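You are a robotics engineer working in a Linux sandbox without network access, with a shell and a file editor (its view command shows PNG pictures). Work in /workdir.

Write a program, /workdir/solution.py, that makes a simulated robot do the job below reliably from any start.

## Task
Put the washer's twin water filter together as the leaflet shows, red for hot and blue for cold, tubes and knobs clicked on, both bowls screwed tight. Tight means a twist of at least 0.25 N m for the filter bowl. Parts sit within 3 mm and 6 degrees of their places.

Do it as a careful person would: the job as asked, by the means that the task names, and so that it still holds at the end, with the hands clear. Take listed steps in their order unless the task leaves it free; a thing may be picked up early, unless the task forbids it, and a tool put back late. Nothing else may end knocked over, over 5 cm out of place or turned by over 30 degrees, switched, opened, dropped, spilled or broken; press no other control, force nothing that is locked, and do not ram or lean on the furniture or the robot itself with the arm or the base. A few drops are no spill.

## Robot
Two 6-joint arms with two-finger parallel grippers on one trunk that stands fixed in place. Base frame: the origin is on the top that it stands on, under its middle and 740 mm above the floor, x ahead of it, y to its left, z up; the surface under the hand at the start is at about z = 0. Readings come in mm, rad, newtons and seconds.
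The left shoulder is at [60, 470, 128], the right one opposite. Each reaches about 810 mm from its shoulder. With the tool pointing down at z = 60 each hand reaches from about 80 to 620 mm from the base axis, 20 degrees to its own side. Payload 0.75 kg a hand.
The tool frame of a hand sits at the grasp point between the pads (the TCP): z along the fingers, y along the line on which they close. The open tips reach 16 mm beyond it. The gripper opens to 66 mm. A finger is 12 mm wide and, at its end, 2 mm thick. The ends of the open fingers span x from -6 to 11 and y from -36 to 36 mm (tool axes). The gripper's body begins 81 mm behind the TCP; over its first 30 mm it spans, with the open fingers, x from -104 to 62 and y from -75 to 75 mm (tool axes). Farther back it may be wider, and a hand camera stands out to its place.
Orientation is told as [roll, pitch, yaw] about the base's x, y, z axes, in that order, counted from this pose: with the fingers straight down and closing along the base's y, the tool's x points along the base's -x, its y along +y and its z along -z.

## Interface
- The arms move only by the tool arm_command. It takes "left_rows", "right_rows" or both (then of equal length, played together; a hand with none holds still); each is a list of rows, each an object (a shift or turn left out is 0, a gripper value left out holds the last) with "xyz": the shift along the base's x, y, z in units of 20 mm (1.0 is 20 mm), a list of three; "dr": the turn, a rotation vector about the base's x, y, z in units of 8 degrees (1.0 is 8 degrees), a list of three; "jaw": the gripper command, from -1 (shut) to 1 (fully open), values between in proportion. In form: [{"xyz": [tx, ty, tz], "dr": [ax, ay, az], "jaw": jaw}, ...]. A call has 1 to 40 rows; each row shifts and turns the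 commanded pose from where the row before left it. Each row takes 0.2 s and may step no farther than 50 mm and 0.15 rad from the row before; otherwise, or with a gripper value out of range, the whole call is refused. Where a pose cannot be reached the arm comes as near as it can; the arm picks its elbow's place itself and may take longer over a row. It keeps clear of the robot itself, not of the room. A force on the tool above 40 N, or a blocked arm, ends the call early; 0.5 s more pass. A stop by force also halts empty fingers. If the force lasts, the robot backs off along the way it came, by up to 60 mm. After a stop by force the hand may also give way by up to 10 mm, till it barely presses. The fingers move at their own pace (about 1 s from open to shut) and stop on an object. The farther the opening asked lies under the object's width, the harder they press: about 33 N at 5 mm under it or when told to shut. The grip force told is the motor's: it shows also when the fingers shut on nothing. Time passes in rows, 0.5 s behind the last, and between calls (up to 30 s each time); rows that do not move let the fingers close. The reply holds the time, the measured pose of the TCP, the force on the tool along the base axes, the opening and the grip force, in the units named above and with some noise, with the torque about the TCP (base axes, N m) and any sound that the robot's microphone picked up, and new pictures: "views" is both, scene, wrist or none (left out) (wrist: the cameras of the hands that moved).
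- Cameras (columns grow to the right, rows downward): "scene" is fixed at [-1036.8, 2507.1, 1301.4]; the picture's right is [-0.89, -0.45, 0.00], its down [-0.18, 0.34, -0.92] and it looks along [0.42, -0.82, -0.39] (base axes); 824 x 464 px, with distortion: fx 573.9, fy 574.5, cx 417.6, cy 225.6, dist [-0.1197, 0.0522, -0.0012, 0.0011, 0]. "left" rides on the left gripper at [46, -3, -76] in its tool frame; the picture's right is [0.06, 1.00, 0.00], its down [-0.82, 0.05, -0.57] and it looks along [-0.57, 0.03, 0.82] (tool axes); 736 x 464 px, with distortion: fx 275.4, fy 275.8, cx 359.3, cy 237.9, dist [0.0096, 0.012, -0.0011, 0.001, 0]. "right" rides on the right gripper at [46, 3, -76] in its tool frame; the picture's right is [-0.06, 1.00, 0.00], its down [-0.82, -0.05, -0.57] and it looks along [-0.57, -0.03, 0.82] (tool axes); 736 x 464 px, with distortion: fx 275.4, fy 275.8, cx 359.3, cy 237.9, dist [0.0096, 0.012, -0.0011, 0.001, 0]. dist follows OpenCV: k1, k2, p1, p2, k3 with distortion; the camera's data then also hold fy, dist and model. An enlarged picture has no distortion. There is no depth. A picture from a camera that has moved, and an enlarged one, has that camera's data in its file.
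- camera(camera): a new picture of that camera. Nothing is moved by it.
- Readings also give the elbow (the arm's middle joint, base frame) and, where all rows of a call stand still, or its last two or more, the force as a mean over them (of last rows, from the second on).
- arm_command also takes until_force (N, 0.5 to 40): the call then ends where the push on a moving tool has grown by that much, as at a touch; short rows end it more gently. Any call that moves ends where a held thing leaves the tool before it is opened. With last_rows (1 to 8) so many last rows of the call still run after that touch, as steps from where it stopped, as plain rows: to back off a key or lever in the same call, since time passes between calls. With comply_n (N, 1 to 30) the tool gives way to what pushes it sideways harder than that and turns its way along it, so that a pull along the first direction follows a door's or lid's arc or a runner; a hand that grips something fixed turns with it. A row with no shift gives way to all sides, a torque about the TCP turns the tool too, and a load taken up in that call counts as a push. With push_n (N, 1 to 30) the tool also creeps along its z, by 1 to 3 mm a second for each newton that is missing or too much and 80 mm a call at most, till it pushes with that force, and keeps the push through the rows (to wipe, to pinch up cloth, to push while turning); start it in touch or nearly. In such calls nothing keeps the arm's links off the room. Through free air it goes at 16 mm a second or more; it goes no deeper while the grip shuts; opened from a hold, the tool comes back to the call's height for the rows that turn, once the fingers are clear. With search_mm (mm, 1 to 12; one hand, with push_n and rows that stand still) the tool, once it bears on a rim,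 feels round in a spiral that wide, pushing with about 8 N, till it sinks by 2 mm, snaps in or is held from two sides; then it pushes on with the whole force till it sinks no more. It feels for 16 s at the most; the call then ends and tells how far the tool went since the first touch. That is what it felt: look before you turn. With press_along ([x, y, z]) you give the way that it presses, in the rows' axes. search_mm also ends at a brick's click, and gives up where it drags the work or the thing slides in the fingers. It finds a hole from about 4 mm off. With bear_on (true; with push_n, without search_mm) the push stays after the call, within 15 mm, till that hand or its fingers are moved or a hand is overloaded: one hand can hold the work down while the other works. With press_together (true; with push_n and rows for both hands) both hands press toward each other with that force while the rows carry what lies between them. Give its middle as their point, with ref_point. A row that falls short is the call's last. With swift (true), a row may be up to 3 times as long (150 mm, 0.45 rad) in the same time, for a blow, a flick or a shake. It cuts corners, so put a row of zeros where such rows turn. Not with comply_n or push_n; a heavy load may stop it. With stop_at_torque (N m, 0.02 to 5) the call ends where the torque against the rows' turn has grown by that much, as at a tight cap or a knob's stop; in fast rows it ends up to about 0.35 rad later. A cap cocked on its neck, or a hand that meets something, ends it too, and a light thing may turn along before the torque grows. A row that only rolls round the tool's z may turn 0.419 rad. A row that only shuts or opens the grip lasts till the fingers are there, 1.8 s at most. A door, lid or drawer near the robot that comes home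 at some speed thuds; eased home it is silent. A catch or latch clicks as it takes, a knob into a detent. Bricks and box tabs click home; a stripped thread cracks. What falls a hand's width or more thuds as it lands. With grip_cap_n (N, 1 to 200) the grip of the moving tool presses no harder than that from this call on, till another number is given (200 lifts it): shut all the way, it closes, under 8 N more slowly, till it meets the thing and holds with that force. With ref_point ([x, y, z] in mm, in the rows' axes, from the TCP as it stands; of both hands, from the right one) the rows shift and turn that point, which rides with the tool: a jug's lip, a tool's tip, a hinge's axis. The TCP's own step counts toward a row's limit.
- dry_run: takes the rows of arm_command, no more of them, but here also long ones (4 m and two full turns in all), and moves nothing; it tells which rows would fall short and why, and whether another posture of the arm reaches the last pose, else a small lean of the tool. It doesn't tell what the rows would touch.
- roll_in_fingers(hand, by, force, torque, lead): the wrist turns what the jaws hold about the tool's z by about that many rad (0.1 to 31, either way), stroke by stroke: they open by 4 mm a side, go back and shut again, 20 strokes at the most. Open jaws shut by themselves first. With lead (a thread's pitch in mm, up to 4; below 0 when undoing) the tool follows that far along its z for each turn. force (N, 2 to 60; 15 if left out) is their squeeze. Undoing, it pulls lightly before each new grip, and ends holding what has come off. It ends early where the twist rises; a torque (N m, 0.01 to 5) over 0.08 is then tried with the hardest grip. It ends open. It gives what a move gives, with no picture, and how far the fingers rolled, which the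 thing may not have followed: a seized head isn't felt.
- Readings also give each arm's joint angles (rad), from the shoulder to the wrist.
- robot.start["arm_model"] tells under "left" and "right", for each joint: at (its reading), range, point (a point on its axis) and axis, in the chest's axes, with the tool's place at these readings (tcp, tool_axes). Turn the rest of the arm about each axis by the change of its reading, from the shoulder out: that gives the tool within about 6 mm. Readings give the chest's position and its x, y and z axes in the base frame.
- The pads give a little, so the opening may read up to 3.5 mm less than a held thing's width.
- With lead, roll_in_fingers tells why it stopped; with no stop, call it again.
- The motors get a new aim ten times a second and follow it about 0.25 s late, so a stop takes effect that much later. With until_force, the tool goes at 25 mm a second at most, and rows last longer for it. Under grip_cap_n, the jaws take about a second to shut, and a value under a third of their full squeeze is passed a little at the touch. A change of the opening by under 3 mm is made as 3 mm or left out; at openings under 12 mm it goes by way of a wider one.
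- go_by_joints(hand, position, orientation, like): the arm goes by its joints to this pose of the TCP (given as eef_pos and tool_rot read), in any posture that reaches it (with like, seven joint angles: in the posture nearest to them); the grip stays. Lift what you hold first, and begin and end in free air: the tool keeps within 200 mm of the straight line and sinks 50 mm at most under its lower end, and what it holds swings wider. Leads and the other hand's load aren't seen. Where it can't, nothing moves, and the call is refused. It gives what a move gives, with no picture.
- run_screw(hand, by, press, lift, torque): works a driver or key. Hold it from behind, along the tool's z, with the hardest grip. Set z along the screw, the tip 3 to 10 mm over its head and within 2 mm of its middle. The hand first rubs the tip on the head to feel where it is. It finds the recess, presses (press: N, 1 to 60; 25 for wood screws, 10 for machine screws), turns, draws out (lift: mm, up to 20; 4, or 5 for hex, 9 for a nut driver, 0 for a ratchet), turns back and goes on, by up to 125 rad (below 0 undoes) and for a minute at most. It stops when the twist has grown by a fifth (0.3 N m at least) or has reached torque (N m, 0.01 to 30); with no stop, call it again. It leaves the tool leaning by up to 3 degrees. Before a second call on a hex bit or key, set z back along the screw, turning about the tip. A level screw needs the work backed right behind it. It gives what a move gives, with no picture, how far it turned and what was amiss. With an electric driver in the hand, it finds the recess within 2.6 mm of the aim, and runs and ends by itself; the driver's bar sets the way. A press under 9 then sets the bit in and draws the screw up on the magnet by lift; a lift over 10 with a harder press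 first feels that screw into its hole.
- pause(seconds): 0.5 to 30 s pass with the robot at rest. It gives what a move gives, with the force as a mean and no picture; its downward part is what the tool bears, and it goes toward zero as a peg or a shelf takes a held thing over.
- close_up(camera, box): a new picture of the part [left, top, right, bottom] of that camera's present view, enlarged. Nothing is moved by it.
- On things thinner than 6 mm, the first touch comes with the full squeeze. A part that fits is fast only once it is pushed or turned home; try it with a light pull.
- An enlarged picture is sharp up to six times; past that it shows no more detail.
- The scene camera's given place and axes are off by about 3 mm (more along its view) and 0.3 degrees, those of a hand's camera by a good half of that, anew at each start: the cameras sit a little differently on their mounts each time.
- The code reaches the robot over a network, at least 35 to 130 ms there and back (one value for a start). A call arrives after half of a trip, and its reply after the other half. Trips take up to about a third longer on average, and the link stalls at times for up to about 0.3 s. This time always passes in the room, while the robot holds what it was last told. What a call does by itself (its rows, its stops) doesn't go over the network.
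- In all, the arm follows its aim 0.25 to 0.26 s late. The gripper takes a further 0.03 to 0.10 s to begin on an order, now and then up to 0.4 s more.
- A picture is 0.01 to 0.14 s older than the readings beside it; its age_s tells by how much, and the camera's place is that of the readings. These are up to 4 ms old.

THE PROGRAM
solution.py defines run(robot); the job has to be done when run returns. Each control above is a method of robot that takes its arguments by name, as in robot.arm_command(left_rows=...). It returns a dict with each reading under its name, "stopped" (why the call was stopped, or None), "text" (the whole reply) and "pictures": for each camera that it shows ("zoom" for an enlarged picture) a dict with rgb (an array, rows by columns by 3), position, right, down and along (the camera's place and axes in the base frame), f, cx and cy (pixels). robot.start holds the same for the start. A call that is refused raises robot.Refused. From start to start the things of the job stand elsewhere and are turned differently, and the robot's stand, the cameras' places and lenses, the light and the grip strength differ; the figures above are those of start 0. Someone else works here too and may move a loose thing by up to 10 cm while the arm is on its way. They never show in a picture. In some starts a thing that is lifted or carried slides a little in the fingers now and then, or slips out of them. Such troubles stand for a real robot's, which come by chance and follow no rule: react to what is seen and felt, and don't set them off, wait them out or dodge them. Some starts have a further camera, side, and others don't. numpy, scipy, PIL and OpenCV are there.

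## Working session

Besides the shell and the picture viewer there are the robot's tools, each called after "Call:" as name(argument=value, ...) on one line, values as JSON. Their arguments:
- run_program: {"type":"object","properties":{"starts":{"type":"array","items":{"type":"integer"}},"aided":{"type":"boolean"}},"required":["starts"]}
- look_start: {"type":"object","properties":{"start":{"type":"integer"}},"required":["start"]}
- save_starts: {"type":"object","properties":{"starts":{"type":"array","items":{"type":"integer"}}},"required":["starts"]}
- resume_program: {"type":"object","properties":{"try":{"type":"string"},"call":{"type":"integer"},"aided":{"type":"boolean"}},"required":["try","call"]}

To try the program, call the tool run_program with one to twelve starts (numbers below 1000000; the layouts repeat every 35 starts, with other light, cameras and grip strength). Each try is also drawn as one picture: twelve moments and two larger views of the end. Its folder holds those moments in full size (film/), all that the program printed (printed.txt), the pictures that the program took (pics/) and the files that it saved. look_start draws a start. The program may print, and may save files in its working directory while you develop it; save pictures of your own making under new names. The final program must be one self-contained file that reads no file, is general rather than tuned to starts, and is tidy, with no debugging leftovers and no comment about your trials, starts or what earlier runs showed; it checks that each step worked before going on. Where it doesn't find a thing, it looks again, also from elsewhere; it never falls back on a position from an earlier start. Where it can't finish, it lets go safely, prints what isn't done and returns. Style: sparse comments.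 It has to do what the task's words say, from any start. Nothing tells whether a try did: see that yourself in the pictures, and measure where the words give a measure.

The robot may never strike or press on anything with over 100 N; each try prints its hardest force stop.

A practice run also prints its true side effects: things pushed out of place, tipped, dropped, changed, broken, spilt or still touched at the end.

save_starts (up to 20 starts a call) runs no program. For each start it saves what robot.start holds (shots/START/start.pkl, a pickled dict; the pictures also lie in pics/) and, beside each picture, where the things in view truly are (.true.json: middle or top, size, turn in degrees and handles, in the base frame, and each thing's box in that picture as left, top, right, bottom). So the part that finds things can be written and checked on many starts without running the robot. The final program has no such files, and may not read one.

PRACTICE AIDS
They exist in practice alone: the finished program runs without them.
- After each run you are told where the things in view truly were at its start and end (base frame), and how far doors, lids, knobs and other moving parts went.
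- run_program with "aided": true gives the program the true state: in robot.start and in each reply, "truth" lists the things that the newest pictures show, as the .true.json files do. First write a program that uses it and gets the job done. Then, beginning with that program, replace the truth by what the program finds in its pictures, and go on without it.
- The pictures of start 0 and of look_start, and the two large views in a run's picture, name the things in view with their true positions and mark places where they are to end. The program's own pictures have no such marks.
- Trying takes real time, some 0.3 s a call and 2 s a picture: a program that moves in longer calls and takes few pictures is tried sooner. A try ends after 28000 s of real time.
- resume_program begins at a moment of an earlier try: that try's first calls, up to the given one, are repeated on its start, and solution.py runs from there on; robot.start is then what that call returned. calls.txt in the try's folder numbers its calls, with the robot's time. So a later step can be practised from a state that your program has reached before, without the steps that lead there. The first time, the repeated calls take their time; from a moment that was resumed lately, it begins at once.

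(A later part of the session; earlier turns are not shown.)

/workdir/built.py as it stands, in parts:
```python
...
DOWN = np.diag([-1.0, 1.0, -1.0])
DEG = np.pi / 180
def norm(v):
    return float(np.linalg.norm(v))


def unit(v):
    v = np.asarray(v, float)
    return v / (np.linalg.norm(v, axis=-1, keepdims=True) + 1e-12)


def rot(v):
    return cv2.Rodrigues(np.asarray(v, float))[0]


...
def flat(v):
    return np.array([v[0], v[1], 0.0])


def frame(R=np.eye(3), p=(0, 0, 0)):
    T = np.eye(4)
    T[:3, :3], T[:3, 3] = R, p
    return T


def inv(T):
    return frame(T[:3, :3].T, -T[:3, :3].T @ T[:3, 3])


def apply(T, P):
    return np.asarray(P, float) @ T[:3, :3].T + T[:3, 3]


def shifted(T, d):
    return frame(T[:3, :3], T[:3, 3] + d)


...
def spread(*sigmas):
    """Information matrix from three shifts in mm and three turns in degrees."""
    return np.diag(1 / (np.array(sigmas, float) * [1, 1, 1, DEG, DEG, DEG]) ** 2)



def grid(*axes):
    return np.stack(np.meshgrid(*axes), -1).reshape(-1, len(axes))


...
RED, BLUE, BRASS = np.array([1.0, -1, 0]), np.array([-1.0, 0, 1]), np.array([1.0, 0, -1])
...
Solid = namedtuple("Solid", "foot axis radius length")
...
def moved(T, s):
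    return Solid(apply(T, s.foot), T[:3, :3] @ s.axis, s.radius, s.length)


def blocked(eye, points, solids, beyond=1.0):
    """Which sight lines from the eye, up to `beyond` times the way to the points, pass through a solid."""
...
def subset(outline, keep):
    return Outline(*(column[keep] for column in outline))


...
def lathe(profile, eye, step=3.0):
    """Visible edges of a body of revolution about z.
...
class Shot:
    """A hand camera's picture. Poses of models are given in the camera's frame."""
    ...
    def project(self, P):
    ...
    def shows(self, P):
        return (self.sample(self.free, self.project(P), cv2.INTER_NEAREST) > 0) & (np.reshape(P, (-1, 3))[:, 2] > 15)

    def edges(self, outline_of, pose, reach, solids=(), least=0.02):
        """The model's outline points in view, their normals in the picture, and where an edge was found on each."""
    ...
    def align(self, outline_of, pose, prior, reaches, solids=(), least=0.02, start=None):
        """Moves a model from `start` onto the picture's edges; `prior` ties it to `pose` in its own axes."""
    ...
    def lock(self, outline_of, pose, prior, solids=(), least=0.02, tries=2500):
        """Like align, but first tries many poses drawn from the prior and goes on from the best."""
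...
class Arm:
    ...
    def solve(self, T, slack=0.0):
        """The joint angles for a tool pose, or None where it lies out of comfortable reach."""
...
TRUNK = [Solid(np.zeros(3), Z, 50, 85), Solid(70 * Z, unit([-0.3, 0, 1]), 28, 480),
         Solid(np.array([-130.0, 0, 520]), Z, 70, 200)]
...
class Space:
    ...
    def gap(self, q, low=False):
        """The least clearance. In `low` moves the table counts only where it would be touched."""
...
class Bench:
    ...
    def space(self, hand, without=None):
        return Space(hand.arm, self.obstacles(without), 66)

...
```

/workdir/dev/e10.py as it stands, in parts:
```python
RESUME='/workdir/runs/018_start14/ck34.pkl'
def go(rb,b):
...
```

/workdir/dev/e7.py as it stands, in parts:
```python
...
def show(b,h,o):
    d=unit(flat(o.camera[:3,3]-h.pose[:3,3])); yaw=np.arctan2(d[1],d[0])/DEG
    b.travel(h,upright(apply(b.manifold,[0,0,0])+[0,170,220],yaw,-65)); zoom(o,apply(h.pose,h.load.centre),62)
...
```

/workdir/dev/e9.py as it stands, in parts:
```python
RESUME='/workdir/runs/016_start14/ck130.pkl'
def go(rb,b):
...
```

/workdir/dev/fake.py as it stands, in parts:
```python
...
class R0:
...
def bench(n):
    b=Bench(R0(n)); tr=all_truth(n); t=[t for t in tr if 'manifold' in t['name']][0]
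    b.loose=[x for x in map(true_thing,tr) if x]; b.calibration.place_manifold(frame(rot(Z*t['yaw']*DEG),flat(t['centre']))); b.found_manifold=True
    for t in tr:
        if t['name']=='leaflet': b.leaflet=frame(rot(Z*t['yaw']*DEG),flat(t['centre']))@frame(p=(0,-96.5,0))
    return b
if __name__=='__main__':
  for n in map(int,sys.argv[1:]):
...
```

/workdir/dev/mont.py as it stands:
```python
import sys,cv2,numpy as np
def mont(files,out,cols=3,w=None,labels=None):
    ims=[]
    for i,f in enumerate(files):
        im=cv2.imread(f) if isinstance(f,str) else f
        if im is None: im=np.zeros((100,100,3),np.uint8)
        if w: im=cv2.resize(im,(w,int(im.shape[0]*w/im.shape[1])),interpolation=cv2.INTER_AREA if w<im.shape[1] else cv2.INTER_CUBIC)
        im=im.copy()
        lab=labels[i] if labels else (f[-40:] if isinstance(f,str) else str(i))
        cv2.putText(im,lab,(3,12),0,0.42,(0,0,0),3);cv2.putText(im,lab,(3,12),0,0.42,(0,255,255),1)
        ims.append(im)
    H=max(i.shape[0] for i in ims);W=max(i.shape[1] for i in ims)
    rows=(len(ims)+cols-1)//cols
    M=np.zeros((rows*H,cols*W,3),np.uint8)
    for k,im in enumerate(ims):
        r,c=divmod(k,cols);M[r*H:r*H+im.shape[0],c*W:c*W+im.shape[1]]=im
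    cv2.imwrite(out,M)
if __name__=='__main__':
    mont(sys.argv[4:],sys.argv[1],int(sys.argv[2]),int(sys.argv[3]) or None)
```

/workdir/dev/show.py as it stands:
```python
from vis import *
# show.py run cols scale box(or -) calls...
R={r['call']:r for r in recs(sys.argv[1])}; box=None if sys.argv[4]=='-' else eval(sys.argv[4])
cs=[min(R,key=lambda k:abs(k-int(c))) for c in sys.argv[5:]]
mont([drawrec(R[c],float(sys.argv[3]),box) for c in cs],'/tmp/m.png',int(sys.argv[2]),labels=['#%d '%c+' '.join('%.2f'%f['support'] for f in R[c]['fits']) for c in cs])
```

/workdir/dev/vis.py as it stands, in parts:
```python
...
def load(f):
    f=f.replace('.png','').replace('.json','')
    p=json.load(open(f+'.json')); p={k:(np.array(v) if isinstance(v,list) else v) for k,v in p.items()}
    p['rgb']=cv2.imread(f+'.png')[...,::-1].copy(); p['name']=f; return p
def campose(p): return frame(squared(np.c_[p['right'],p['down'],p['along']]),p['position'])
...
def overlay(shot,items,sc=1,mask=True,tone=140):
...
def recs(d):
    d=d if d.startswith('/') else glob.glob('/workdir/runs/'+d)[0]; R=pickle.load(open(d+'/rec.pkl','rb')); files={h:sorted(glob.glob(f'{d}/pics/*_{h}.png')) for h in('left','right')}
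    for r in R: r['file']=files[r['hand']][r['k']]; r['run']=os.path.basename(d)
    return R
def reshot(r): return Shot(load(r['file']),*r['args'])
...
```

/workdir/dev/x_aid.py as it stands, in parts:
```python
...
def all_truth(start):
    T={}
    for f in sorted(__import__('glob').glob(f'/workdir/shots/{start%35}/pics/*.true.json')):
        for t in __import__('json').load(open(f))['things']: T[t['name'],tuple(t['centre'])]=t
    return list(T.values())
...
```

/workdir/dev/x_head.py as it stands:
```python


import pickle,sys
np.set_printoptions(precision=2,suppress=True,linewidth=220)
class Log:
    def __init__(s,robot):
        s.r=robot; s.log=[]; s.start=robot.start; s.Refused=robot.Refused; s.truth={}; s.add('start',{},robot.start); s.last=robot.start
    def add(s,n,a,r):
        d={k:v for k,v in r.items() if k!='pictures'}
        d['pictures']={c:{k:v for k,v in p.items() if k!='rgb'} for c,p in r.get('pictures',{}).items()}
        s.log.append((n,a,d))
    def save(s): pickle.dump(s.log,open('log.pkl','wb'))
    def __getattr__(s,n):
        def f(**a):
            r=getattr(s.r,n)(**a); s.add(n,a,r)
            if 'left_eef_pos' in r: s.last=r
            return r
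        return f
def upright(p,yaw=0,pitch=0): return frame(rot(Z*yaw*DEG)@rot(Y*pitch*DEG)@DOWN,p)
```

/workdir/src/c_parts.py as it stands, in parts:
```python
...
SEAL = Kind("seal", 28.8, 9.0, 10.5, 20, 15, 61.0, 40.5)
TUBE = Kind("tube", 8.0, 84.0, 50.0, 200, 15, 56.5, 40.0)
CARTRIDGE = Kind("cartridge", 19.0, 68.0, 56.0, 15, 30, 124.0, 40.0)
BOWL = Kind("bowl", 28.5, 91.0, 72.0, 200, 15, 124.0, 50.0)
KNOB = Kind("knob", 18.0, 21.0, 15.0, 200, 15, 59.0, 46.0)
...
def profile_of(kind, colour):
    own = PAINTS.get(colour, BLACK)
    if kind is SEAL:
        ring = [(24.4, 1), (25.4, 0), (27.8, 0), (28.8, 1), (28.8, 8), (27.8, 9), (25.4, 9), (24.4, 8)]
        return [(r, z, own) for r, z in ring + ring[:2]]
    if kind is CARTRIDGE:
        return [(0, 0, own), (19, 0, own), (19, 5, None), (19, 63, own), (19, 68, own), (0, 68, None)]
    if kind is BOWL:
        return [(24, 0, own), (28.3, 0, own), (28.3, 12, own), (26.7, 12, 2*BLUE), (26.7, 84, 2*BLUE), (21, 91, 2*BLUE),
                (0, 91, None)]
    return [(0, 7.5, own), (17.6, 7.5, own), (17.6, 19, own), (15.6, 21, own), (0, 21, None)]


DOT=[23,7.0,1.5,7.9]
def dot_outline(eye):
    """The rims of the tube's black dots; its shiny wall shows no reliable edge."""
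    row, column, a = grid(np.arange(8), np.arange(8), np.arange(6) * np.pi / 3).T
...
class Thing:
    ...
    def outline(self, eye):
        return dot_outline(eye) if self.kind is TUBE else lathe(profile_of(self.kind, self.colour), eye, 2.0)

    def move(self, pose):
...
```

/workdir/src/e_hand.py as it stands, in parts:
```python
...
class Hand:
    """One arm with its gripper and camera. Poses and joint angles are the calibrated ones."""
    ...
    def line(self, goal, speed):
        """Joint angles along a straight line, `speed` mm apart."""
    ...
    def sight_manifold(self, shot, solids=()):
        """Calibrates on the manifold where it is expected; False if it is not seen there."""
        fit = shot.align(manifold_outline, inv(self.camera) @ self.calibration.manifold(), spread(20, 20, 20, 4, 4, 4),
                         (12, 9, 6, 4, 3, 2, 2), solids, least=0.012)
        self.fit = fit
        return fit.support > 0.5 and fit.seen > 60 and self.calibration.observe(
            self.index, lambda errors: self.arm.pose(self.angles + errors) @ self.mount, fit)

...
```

Call:
resume_program(try="020_start14", call=198)

```text
start 14: the program ran to its end; ended at 381 s after 42 calls; force stops 0; side effects: none; picture: runs/021_start14/film.png
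truly, at the start (base frame, mm): filter manifold middle [194.0, 41.0, 31.0], turned -64.0 degrees; bowl seal middle [539.0, 319.0, 5.0], turned -13.0 degrees; red cartridge middle [325.0, -242.0, 34.0], turned -95.0 degrees; bowl seal middle [169.0, -354.0, 5.0], turned 81.0 degrees; blue cartridge middle [154.0, 351.0, 34.0], turned 160.0 degrees; strainer tube middle [289.0, 279.0, 42.0], turned -52.0 degrees; filter bowl middle [408.0, 176.0, 28.0], turned 129.0 degrees; red valve knob middle [447.0, 415.0, 11.0], turned 57.0 degrees; strainer tube middle [340.0, -341.0, 42.0], turned -129.0 degrees; filter bowl middle [406.0, -102.0, 28.0], turned -66.0 degrees; blue valve knob middle [110.0, -179.0, 11.0], turned 87.0 degrees; holder block middle [340.0, -341.0, 11.0], turned -129.0 degrees; holder block middle [289.0, 279.0, 11.0], turned -52.0 degrees; leaflet middle [640.0, -1.0, 133.0], turned -86.0 degrees
truly, at the end (base frame, mm): filter manifold middle [193.0, 44.0, 31.0], turned -64.0 degrees; bowl seal middle [168.0, 95.0, 44.0], turned -40.0 degrees; red cartridge middle [167.0, 95.0, 74.0], turned -96.0 degrees; bowl seal middle [169.0, -354.0, 5.0], turned 81.0 degrees; blue cartridge middle [154.0, 351.0, 34.0], turned 160.0 degrees; strainer tube middle [168.0, 96.0, 83.0], turned -42.0 degrees; filter bowl middle [167.0, 96.0, 94.0], turned 159.0 degrees; red valve knob middle [447.0, 415.0, 11.0], turned 57.0 degrees; strainer tube middle [340.0, -341.0, 42.0], turned -129.0 degrees; filter bowl middle [406.0, -102.0, 28.0], turned -66.0 degrees; blue valve knob middle [110.0, -179.0, 11.0], turned 87.0 degrees; holder block middle [290.0, 278.0, 11.0], turned -52.0 degrees; holder block middle [340.0, -341.0, 11.0], turned -129.0 degrees
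0.05 0.049 0.08 | 0.10 0.095 0.09 | 0.15 0.152 0.07 | 0.20 0.199 0.08 | 0.25 0.248 0.05 | 0.30 0.304 0.06 | 0.35 0.350 0.06 | 0.40 0.402 0.09 | 0.45 0.454 0.08 | 0.50 0.503 0.1 | 0.55 0.552 0.06 | 0.60 0.596 0.04 | 0.65 0.660 0.03 | 0.70 0.704 0.09 | 0.75 0.753 0.08 | 0.80 0.805 0.07 | 0.85 0.852 0.09 | 0.90 0.901 0.11 | 0.95 0.959 0.09 | 1.00 1.009 0.11 | 1.05 1.063 0.05 | 1.10 1.110 0.1 | 1.15 1.158 0.1 | 1.20 1.194 0.16 | 1.25 1.227 0.36 | 1.30 1.262 0.58 | 1.35 1.297 0.67 | 1.40 1.329 0.87 | 1.45 1.364 1.03 | 1.50 1.439 0.76 | 1.55 1.521 0.45 | 1.60 1.538 0.75 | 1.65 1.618 0.5 | 1.70 1.660 0.57 | 1.75 1.685 0.8 | 1.80 1.761 0.61 | 1.85 1.863 0.18 | 1.90 1.901 0.28 | 1.95 1.945 0.34 | 2.00 1.980 0.5 | end #41 t380 F [8.3, -0.7, -1.5] T [0.1, -0.01, 0.5] w 46.8 30.0
```

```bash
cd /workdir
cd dev; cat > prof.py <<'E'
from vis import *
def zoomshot(r,zf):
    p=load(zf); wide=load(r['file']); s=Shot(p,r['args'][0],r['args'][1],66); s.free[:]=1
    f=[f for f in r['fits'] if f['what']=='manifold_outline'][-1]
    pose=inv(campose(p))@campose(wide)@f['pose']; sol=[moved(inv(campose(p))@campose(wide),Solid(*x)) for x in f['solids']]
    g=s.align(manifold_outline,pose,spread(.5,.5,.5,.1,.1,.1),(6,4,3),sol,least=.006); return s,g.pose,p
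def rect(s,pose,p,u,z0,z1,k=6):
    eye=inv(pose)[:3,3]; c=np.array([u,0,0.]); d=unit(flat(eye-c)); side=np.cross(Z,d)
    a,z=np.meshgrid(np.arange(-36,36,1/k),np.arange(z1,z0,-1/k)); P=c+a[...,None]*side+z[...,None]*Z
    im=cv2.remap(p['rgb'][...,::-1].copy(),np.float32(s.project(apply(pose,P.reshape(-1,3))).reshape(*a.shape,2)),None,cv2.INTER_CUBIC)
    im=np.clip(im*1.4,0,255).astype(np.uint8)
    for zz in range(int(z0),int(z1),10): cv2.putText(im,str(zz),(0,int((z1-zz)*k)),0,.4,(0,255,255)); cv2.line(im,(20,int((z1-zz)*k)),(30,int((z1-zz)*k)),(0,255,255))
    def ring(r,zz,col):
        t=np.linspace(0,2*np.pi,90); Q=c+np.c_[r*np.cos(t),r*np.sin(t),zz+0*t]; l=((c-eye)@d)/((Q-eye)@d); Q=eye+(Q-eye)*l[:,None]
        for q in Q: cv2.circle(im,(int(((q-c)@side+36)*k),int((z1-q[2])*k)),1,col,-1)
    return im,ring
if __name__=='__main__':
    ims=[]
    r=recs('017_start14')[0]; s,pose,p=zoomshot(r,'/workdir/runs/017_start14/pics/162_zoom.png'); im,ring=rect(s,pose,p,-58,20,160)
    for a in((19,108),(19,101),(9.5,108),(4,124),(28.8,41.5),(28.8,48.5)): ring(*a,(0,255,0))
    ims.append(im)
    R=recs('018_start14')
    for r,z in zip(R[-3:],(224,227,230)):
        s,pose,p=zoomshot(r,f'/workdir/runs/018_start14/pics/{z}_zoom.png'); im,ring=rect(s,pose,p,-58,20,160)
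        for a in((28,52.6),(28,64.6),(26.7,136.6),(21,143.6)): ring(*a,(0,255,0))
        ims.append(im)
    mont(ims,'/tmp/m.png',4)
E
python3 prof.py
```

```text
(no output)
```

View /tmp/m.png

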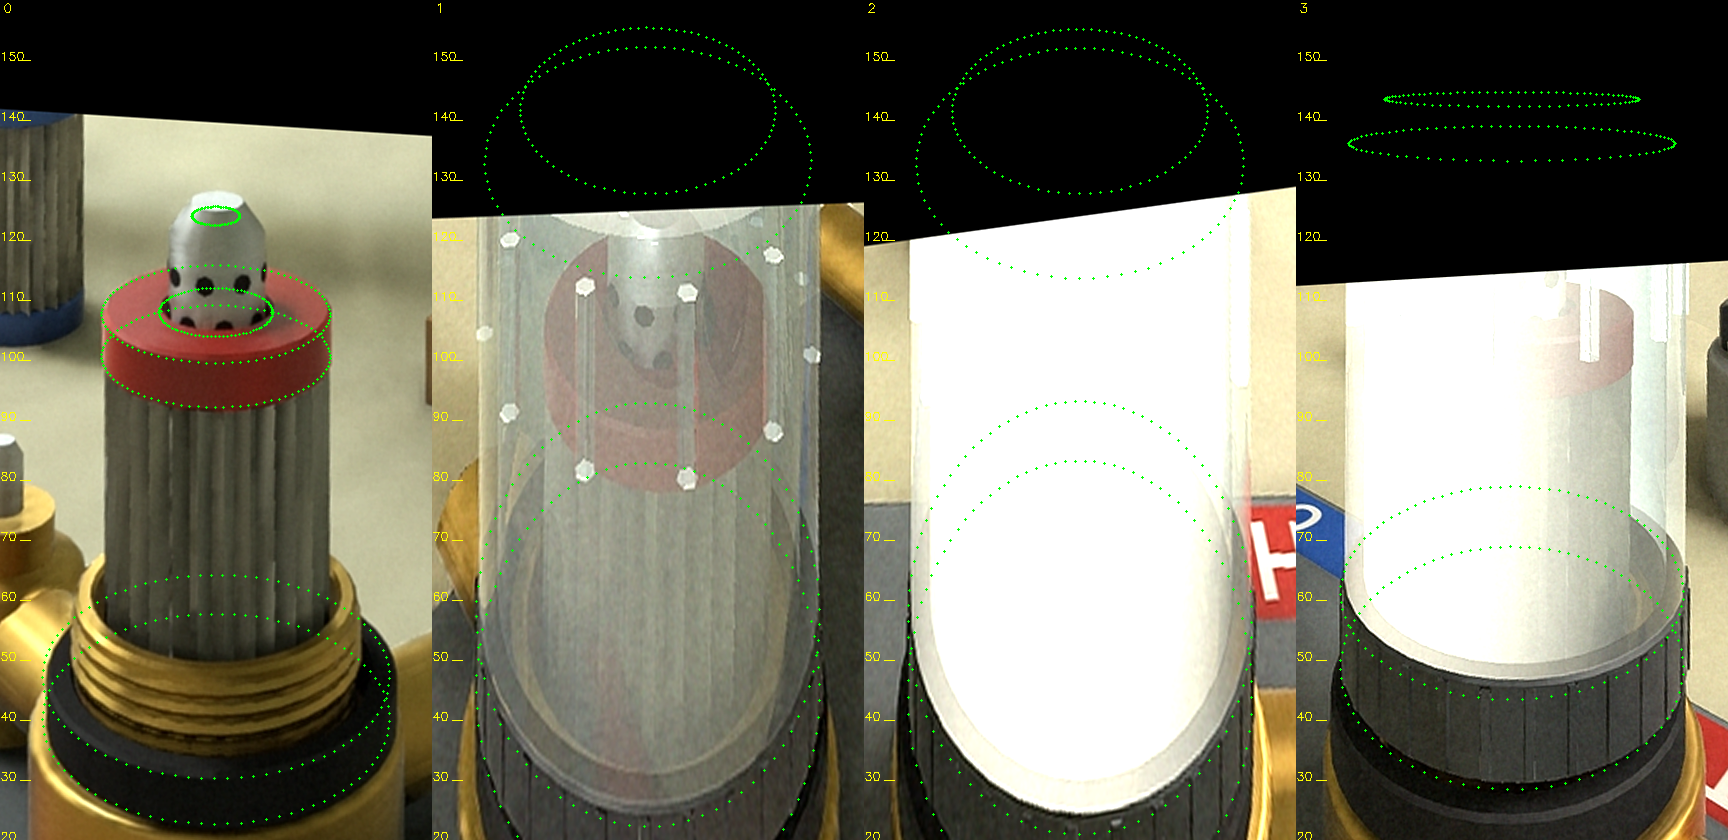

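```bash
cd /workdir; python3 - <<'E'
p='/workdir/src/c_parts.py'; s=open(p).read()
a=s.index('    if kind is CARTRIDGE:'); b=s.index('DOT=')
s=s[:a]+'''    if kind is CARTRIDGE:
        return [(0, 0, own), (19, 0, own), (19, 7, None), (19, 61, own), (19, 68, own), (9.3, 68, None), (9.3, 50, None)]
    if kind is BOWL:
        return [(24, 0, own), (BP[0], 0, own), (BP[0], BP[1], own), (BP[2], BP[1], CLEAR), (BP[2], BP[3], CLEAR), (BP[4], 91, CLEAR),
                (0, 91, None)]
    return [(0, 7.5, own), (17.6, 7.5, own), (17.6, 19, own), (15.6, 21, own), (0, 21, None)]


BP=[28.5,14,27.6,86,22]
CLEAR = 2 * BLUE
'''+s[b:]
s=s.replace('''        return dot_outline(eye) if self.kind is TUBE else lathe(profile_of(self.kind, self.colour), eye, 2.0)
''','''        if self.kind is TUBE:
            return dot_outline(eye)
        outline = lathe(profile_of(self.kind, self.colour), eye, 2.0)
        core = [Solid(Z, Z, self.kind.radius - 2.5, self.kind.length - 7)] if self.kind is BOWL else []
        return subset(outline, ~blocked(eye, outline.points, core))
''')
open(p,'w').write(s)
E
cd dev; cat > calb.py <<'E'
from vis import *
import vis
from scipy.optimize import minimize
data=[]
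for run,calls in(('016_start14',(114,116,121,123,129,132,134)),('018_start14',(7,9,14))):
    for r in recs(run):
        if r['call'] in calls: data.append((reshot(r),r['fits'][0]['pose'],0))
for r in recs('018_start14')[-5:]: data.append((reshot(r),r['fits'][0]['pose'],1))
th=Thing(BOWL,None,frame())
def fits(x):
    vis.BP[:]=x[:5]
    for s,pose,fixed in data:
        yield s,(s.align(th.outline,pose@frame(p=(-58,0,x[5])),spread(.4,.4,.2,.3,.3,.01),(4,2)) if fixed else s.align(th.outline,pose,spread(4,4,4,3,3,.01),(6,4,3,2)))
def score(x):
    t=0
    for s,f in fits(x):
        P,n,at,st=s.edges(th.outline,f.pose,2); m=((s.project(apply(f.pose,P))-at)*n).sum(1); t+=np.mean(st*np.exp(-m*m/1.5))
    return -t/len(data)
x0=np.array([28.5,14,27.6,86,22,52.6]); print(score(x0))
r=minimize(score,x0,method='Nelder-Mead',options=dict(maxfev=250,initial_simplex=np.vstack([x0,x0+np.diag([.5,1,-.6,2,2,.7])]))); print(r.x,r.fun)
F=list(fits(r.x)); print([round(f.support,2) for s,f in F])
mont([overlay(s,[(th.outline,f.pose)],1,False)[:330,170:560] for s,f in F],'/tmp/m.png',4)
E
time python3 calb.py
```

```text
-0.6472496637927603
[29.09 14.77 27.99 82.9  26.05 49.77] -0.7192394830204337
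[0.94, 0.87, 0.68, 0.9, 0.83, 0.88, 0.89, 0.91, 0.89, 0.64, 0.46, 0.84, 0.75, 0.75, 0.79]
real	0m30.921s
user	0m30.907s
sys	0m0.148s
```

View /tmp/m.png

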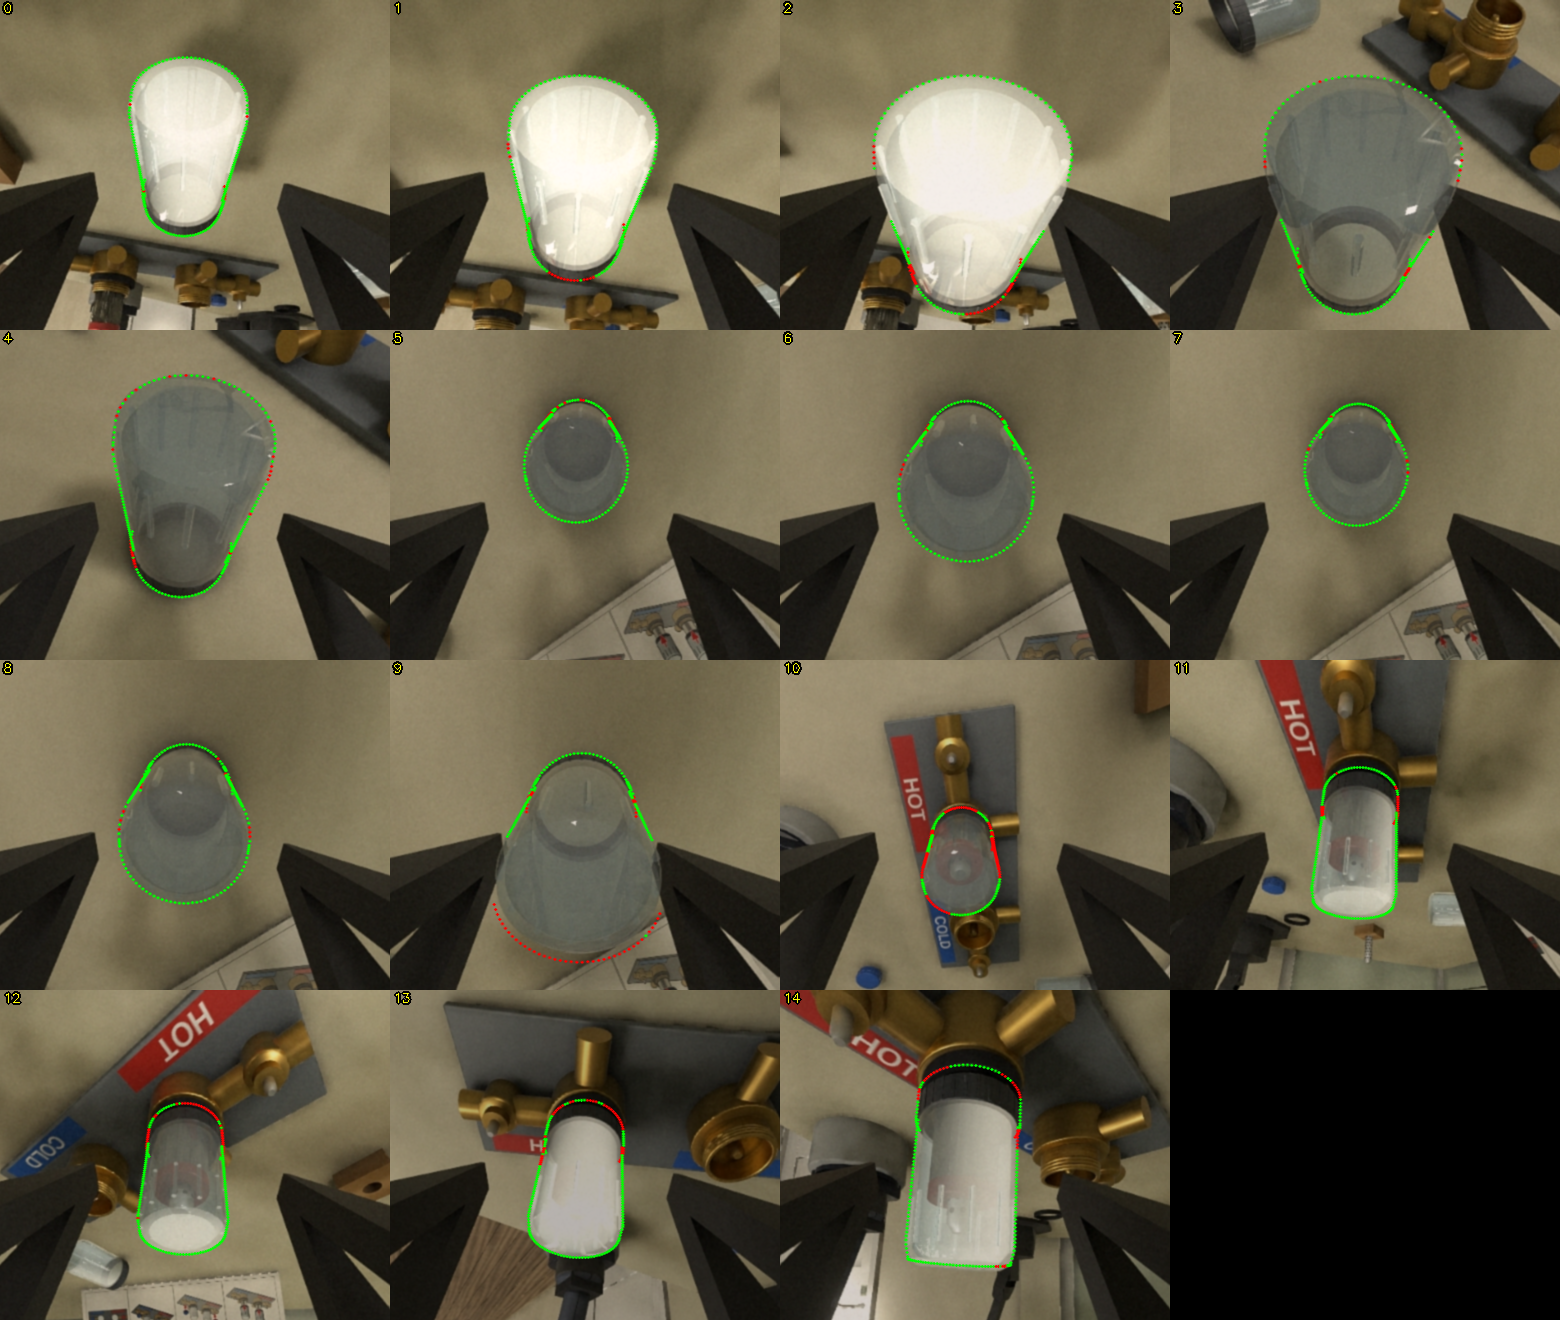

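```bash
cd /workdir; python3 - <<'E'
p='/workdir/src/c_parts.py'; s=open(p).read()
s=s.replace("(BP[0], 0, own), (BP[0], BP[1], own), (BP[2], BP[1], CLEAR), (BP[2], BP[3], CLEAR), (BP[4], 91, CLEAR),","(28.7, 0, own), (28.7, 14.3, own), (BP[0], 14.3, CLEAR), (BP[0], BP[1], CLEAR), (BP[2], BP[3], CLEAR), (BP[4], 91, CLEAR),")
open(p,'w').write(s)
p='/workdir/dev/calb.py'; s=open(p).read()
s=s.replace("x[5]))","52.6))").replace("x0=np.array([28.5,14,27.6,86,22,52.6])","""x0=np.array([27.7,79,26.2,87,23.]); vis.BP[:]=x0
data=[(s,p if f else s.lock(th.outline,p,spread(3,3,3,2,2,.01)).pose,f) for s,p,f in data]""").replace("[.5,1,-.6,2,2,.7]","[.4,3,.7,1.5,1.5]").replace("reshot(r),r['fits'][0]['pose'],0","reshot(r),r['fits'][0]['pose'],0")
open(p,'w').write(s)
E
cd dev; python3 calb.py; python3 - <<'E'
from prof import *
R=recs('018_start14'); ims=[]
for r in R[-4:]:
    s=reshot(r); im,ring=rect(s,r['fits'][0]['pose'],load(r['file']),-58,90,160,6); im=(im*.75).astype(np.uint8)
    for a in((27.7,52.6+79),(26.2,52.6+87),(23,143.6)): ring(*a,(0,255,0))
    ims.append(im)
mont(ims,'/tmp/m2.png',4)
E
```

```text
-0.6908475825231372
[27.7  79.26 25.8  88.71 22.41] -0.7384020264774231
[0.93, 0.87, 0.72, 0.9, 0.84, 0.88, 0.9, 0.93, 0.92, 0.91, 0.32, 0.82, 0.76, 0.7, 0.7]
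```

View /tmp/m2.png

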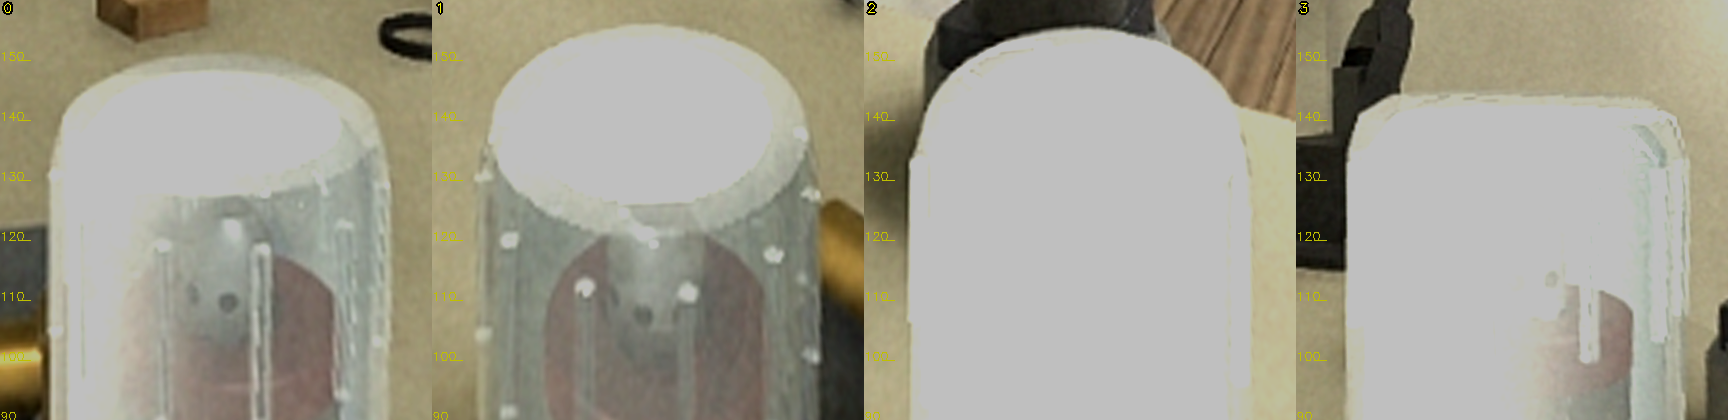

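```bash
cd /workdir; python3 - <<'E'
p='/workdir/src/c_parts.py'; s=open(p).read()
s=s.replace("""(BP[0], 14.3, CLEAR), (BP[0], BP[1], CLEAR), (BP[2], BP[3], CLEAR), (BP[4], 91, CLEAR),
                (0, 91, None)]""","""(27.7, 14.3, CLEAR), (27.7, 79.3, CLEAR),
                (25.8, 88.7, CLEAR), (22.4, 91, CLEAR), (0, 91, None)]""").replace("BP=[28.5,14,27.6,86,22]\n","")
s=s.replace('56.0, 15, 30, 124.0, 40.0)','56.0, 15, 30, 126.0, 40.5)').replace('72.0, 200, 15, 124.0, 50.0)','72.0, 200, 15, 126.0, 48.5)').replace('15, 56.5, 40.0)','15, 56.5, 40.5)')
open(p,'w').write(s)
E
cd dev; cat > cov.py <<'E'
from fake import *
im=np.full((800,1400,3),255,np.uint8); px=lambda p:(int(700-p[1]),int(700-p[0])); pts=[]
col={'seal':(0,0,0),'tube':(0,140,200),'cartridge':(0,0,255),'bowl':(0,160,0),'knob':(255,0,0)}
st=[]
for n in range(35):
    s=R0(n).start; st.append(np.r_[s['left_eef_pos'],s['left_tool_rot'][2],s['right_eef_pos'],s['right_tool_rot'][2]])
    for t in all_truth(n):
        k=t['name'].split()[-1]
        if k in col: cv2.circle(im,px(t['centre']),4,col[k],-1); pts.append(t['centre'])
        if k=='manifold': d=160*np.array([np.cos(t['yaw']*DEG),np.sin(t['yaw']*DEG),0]); cv2.arrowedLine(im,px(t['centre']-d),px(t['centre']+d),(150,150,150),1,tipLength=.03)
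        if k=='leaflet': L=frame(rot(Z*t['yaw']*DEG),flat(t['centre']))@frame(p=(0,-96.5,0)); cv2.line(im,px(apply(L,[-210,0,0])),px(apply(L,[210,0,0])),(200,0,200),1)
        if k=='bowl' and t['tilt']!=90: print(n,'bowl tilt',t['tilt'],end='; ')
        if k in('knob','cartridge','seal','tube') and t['tilt']!=0: print(n,k,t['tilt'])
for y in(470,-470): cv2.circle(im,px((60,y)),112,(0,0,0),1)
cv2.circle(im,px((0,0)),50,(0,0,0),1); cv2.imwrite('/tmp/m.png',cv2.resize(im,None,fx=.7,fy=.7,interpolation=cv2.INTER_AREA)); print(np.min(pts,0),np.max(pts,0)); st=np.array(st); print(st.min(0),st.max(0)); print(st[[20,21,22,27,28,29]])
E
python3 cov.py
```

```text
10 bowl tilt 0; [ -69. -534.    5.] [577. 509.  46.]
[ 274.     -1.1   203.5    -0.01  263.6  -467.7   220.     -0.  ] [411.   622.2  323.5    0.01 400.7  -31.9  348.8    0.01]
[[ 335.7   106.1   252.3    -0.01  370.9  -190.4   221.3     0.  ]
 [ 285.9    36.2   264.6    -0.    302.2  -182.8   262.1     0.01]
 [ 389.4   622.2   210.8     0.01  298.4  -293.1   288.8     0.  ]
 [ 411.    560.7   214.4     0.01  263.6  -324.9   348.8     0.  ]
 [ 332.7   115.2   220.9    -0.01  324.1  -138.9   221.6     0.01]
 [ 324.7   137.4   221.1    -0.01  298.7  -187.8   279.9     0.  ]]
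```

View /tmp/m.png

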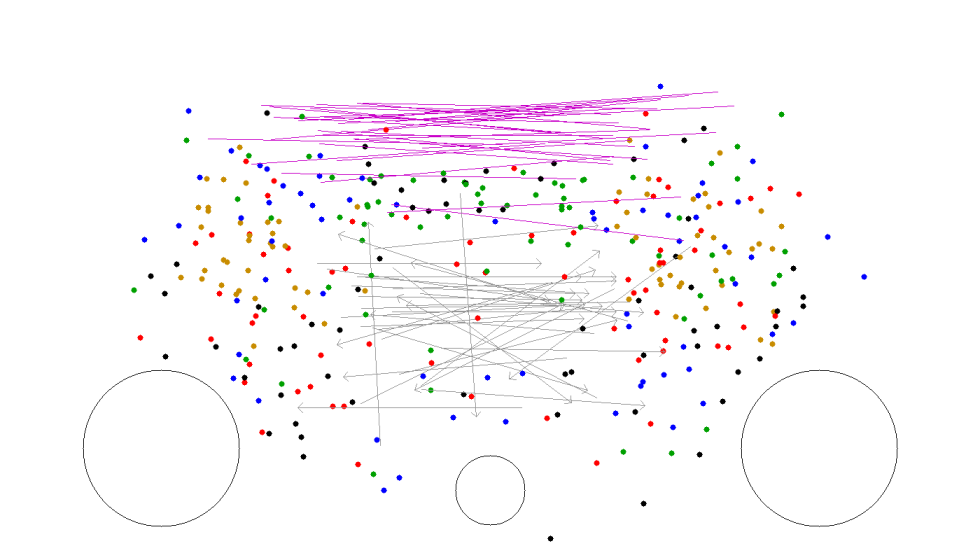

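```bash
cd /workdir/dev; cat > cov2.py <<'E'
from fake import *
b=bench(1); h=b.hands[0]; shot=Shot(b.robot.start['pictures']['left'],[1,1,1],h.mount,66)
xy=grid(np.arange(-80.,621,20),np.arange(-580.,581,20),[0.]); near=np.min([np.linalg.norm((xy-g.arm.shoulder)[:,:2],axis=1) for g in b.hands],0)
keep=(near>150)&(near<640)&(np.linalg.norm(xy,axis=1)>80)&~((xy[:,0]>540)&(abs(xy[:,1])<200))&((xy[:,0]>30)|(abs(xy[:,1])<300)); xy=xy[keep]
mir=np.array([np.argmin(np.linalg.norm(xy-p*[1,-1,1],axis=1)) for p in xy])
def view(w,R,pt,ro,z=300): 
    return frame(rot(Z*w*DEG))@frame(rot(-Y*pt*DEG)@rot(Z*ro*DEG)@DOWN,(R,0,z))
b.leaflet=None; b.loose=[]; b.found_manifold=False; sp=b.space(h)
C=[]
for w in range(-105,16,15):
  for R in(240,320,400):
    for pt in(0,15,30):
      for ro in(-90,-45,0,45,90):
        T=shifted(view(w,R,pt,ro),flat(h.arm.shoulder)); q=h.arm.solve(T)
        if q is None or sp.gap(q)<50 or T[0,3]>400: continue
        c=T@h.mount; ok=np.ones(len(xy),bool)
        for d in([35,0,0],[-35,0,0],[0,35,0],[0,-35,0],[0,0,75]): ok&=shot.shows(apply(inv(c),xy+d))
        ok&=~blocked(c[:3,3],xy+Z*5,TRUNK); d=np.linalg.norm(xy-c[:3,3],axis=1); C.append(((w,R,pt,ro),ok*np.clip((640-d)/120,0,1)))
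print(len(C))
f=lambda n:np.exp(-1.1*(n+n[mir])).sum()
for K in(5,6,7):
    S=[]
    for it in range(K*4):
        if len(S)==K: S.pop(0)
        n=sum((C[i][1] for i in S),np.zeros(len(xy))); S.append(min(range(len(C)),key=lambda i:f(n+C[i][1])))
    n=sum(C[i][1] for i in S); n=n+n[mir]; print(K,sorted(C[i][0] for i in S),[(n<t).mean().round(3) for t in(.5,1.5,2.5)],xy[n<.5][:10,:2].tolist())
E
python3 cov2.py
```

```text
320
5 [(-75, 400, 0, -45), (-60, 240, 0, 0), (-60, 240, 0, 45), (-15, 240, 0, -45), (15, 320, 15, -90)] [np.float64(0.022), np.float64(0.169), np.float64(0.591)] [[180.0, -580.0], [200.0, -580.0], [200.0, -560.0], [620.0, -480.0], [600.0, -460.0], [620.0, -460.0], [620.0, -440.0], [40.0, -320.0], [60.0, -320.0], [40.0, -300.0]]
6 [(-75, 400, 0, -45), (-60, 240, 0, 0), (-60, 240, 0, 45), (-30, 240, 0, 45), (-15, 240, 0, -45), (15, 320, 15, -90)] [np.float64(0.014), np.float64(0.1), np.float64(0.36)] [[40.0, -320.0], [60.0, -320.0], [40.0, -300.0], [-80.0, -280.0], [-60.0, -280.0], [-40.0, -280.0], [-20.0, -280.0], [0.0, -280.0], [-80.0, -260.0], [-60.0, -260.0]]
7 [(-75, 400, 0, -45), (-60, 240, 0, 0), (-60, 240, 0, 45), (-45, 240, 0, -45), (-30, 240, 0, 45), (-15, 240, 0, -45), (15, 320, 15, -90)] [np.float64(0.0), np.float64(0.068), np.float64(0.25)] []
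```

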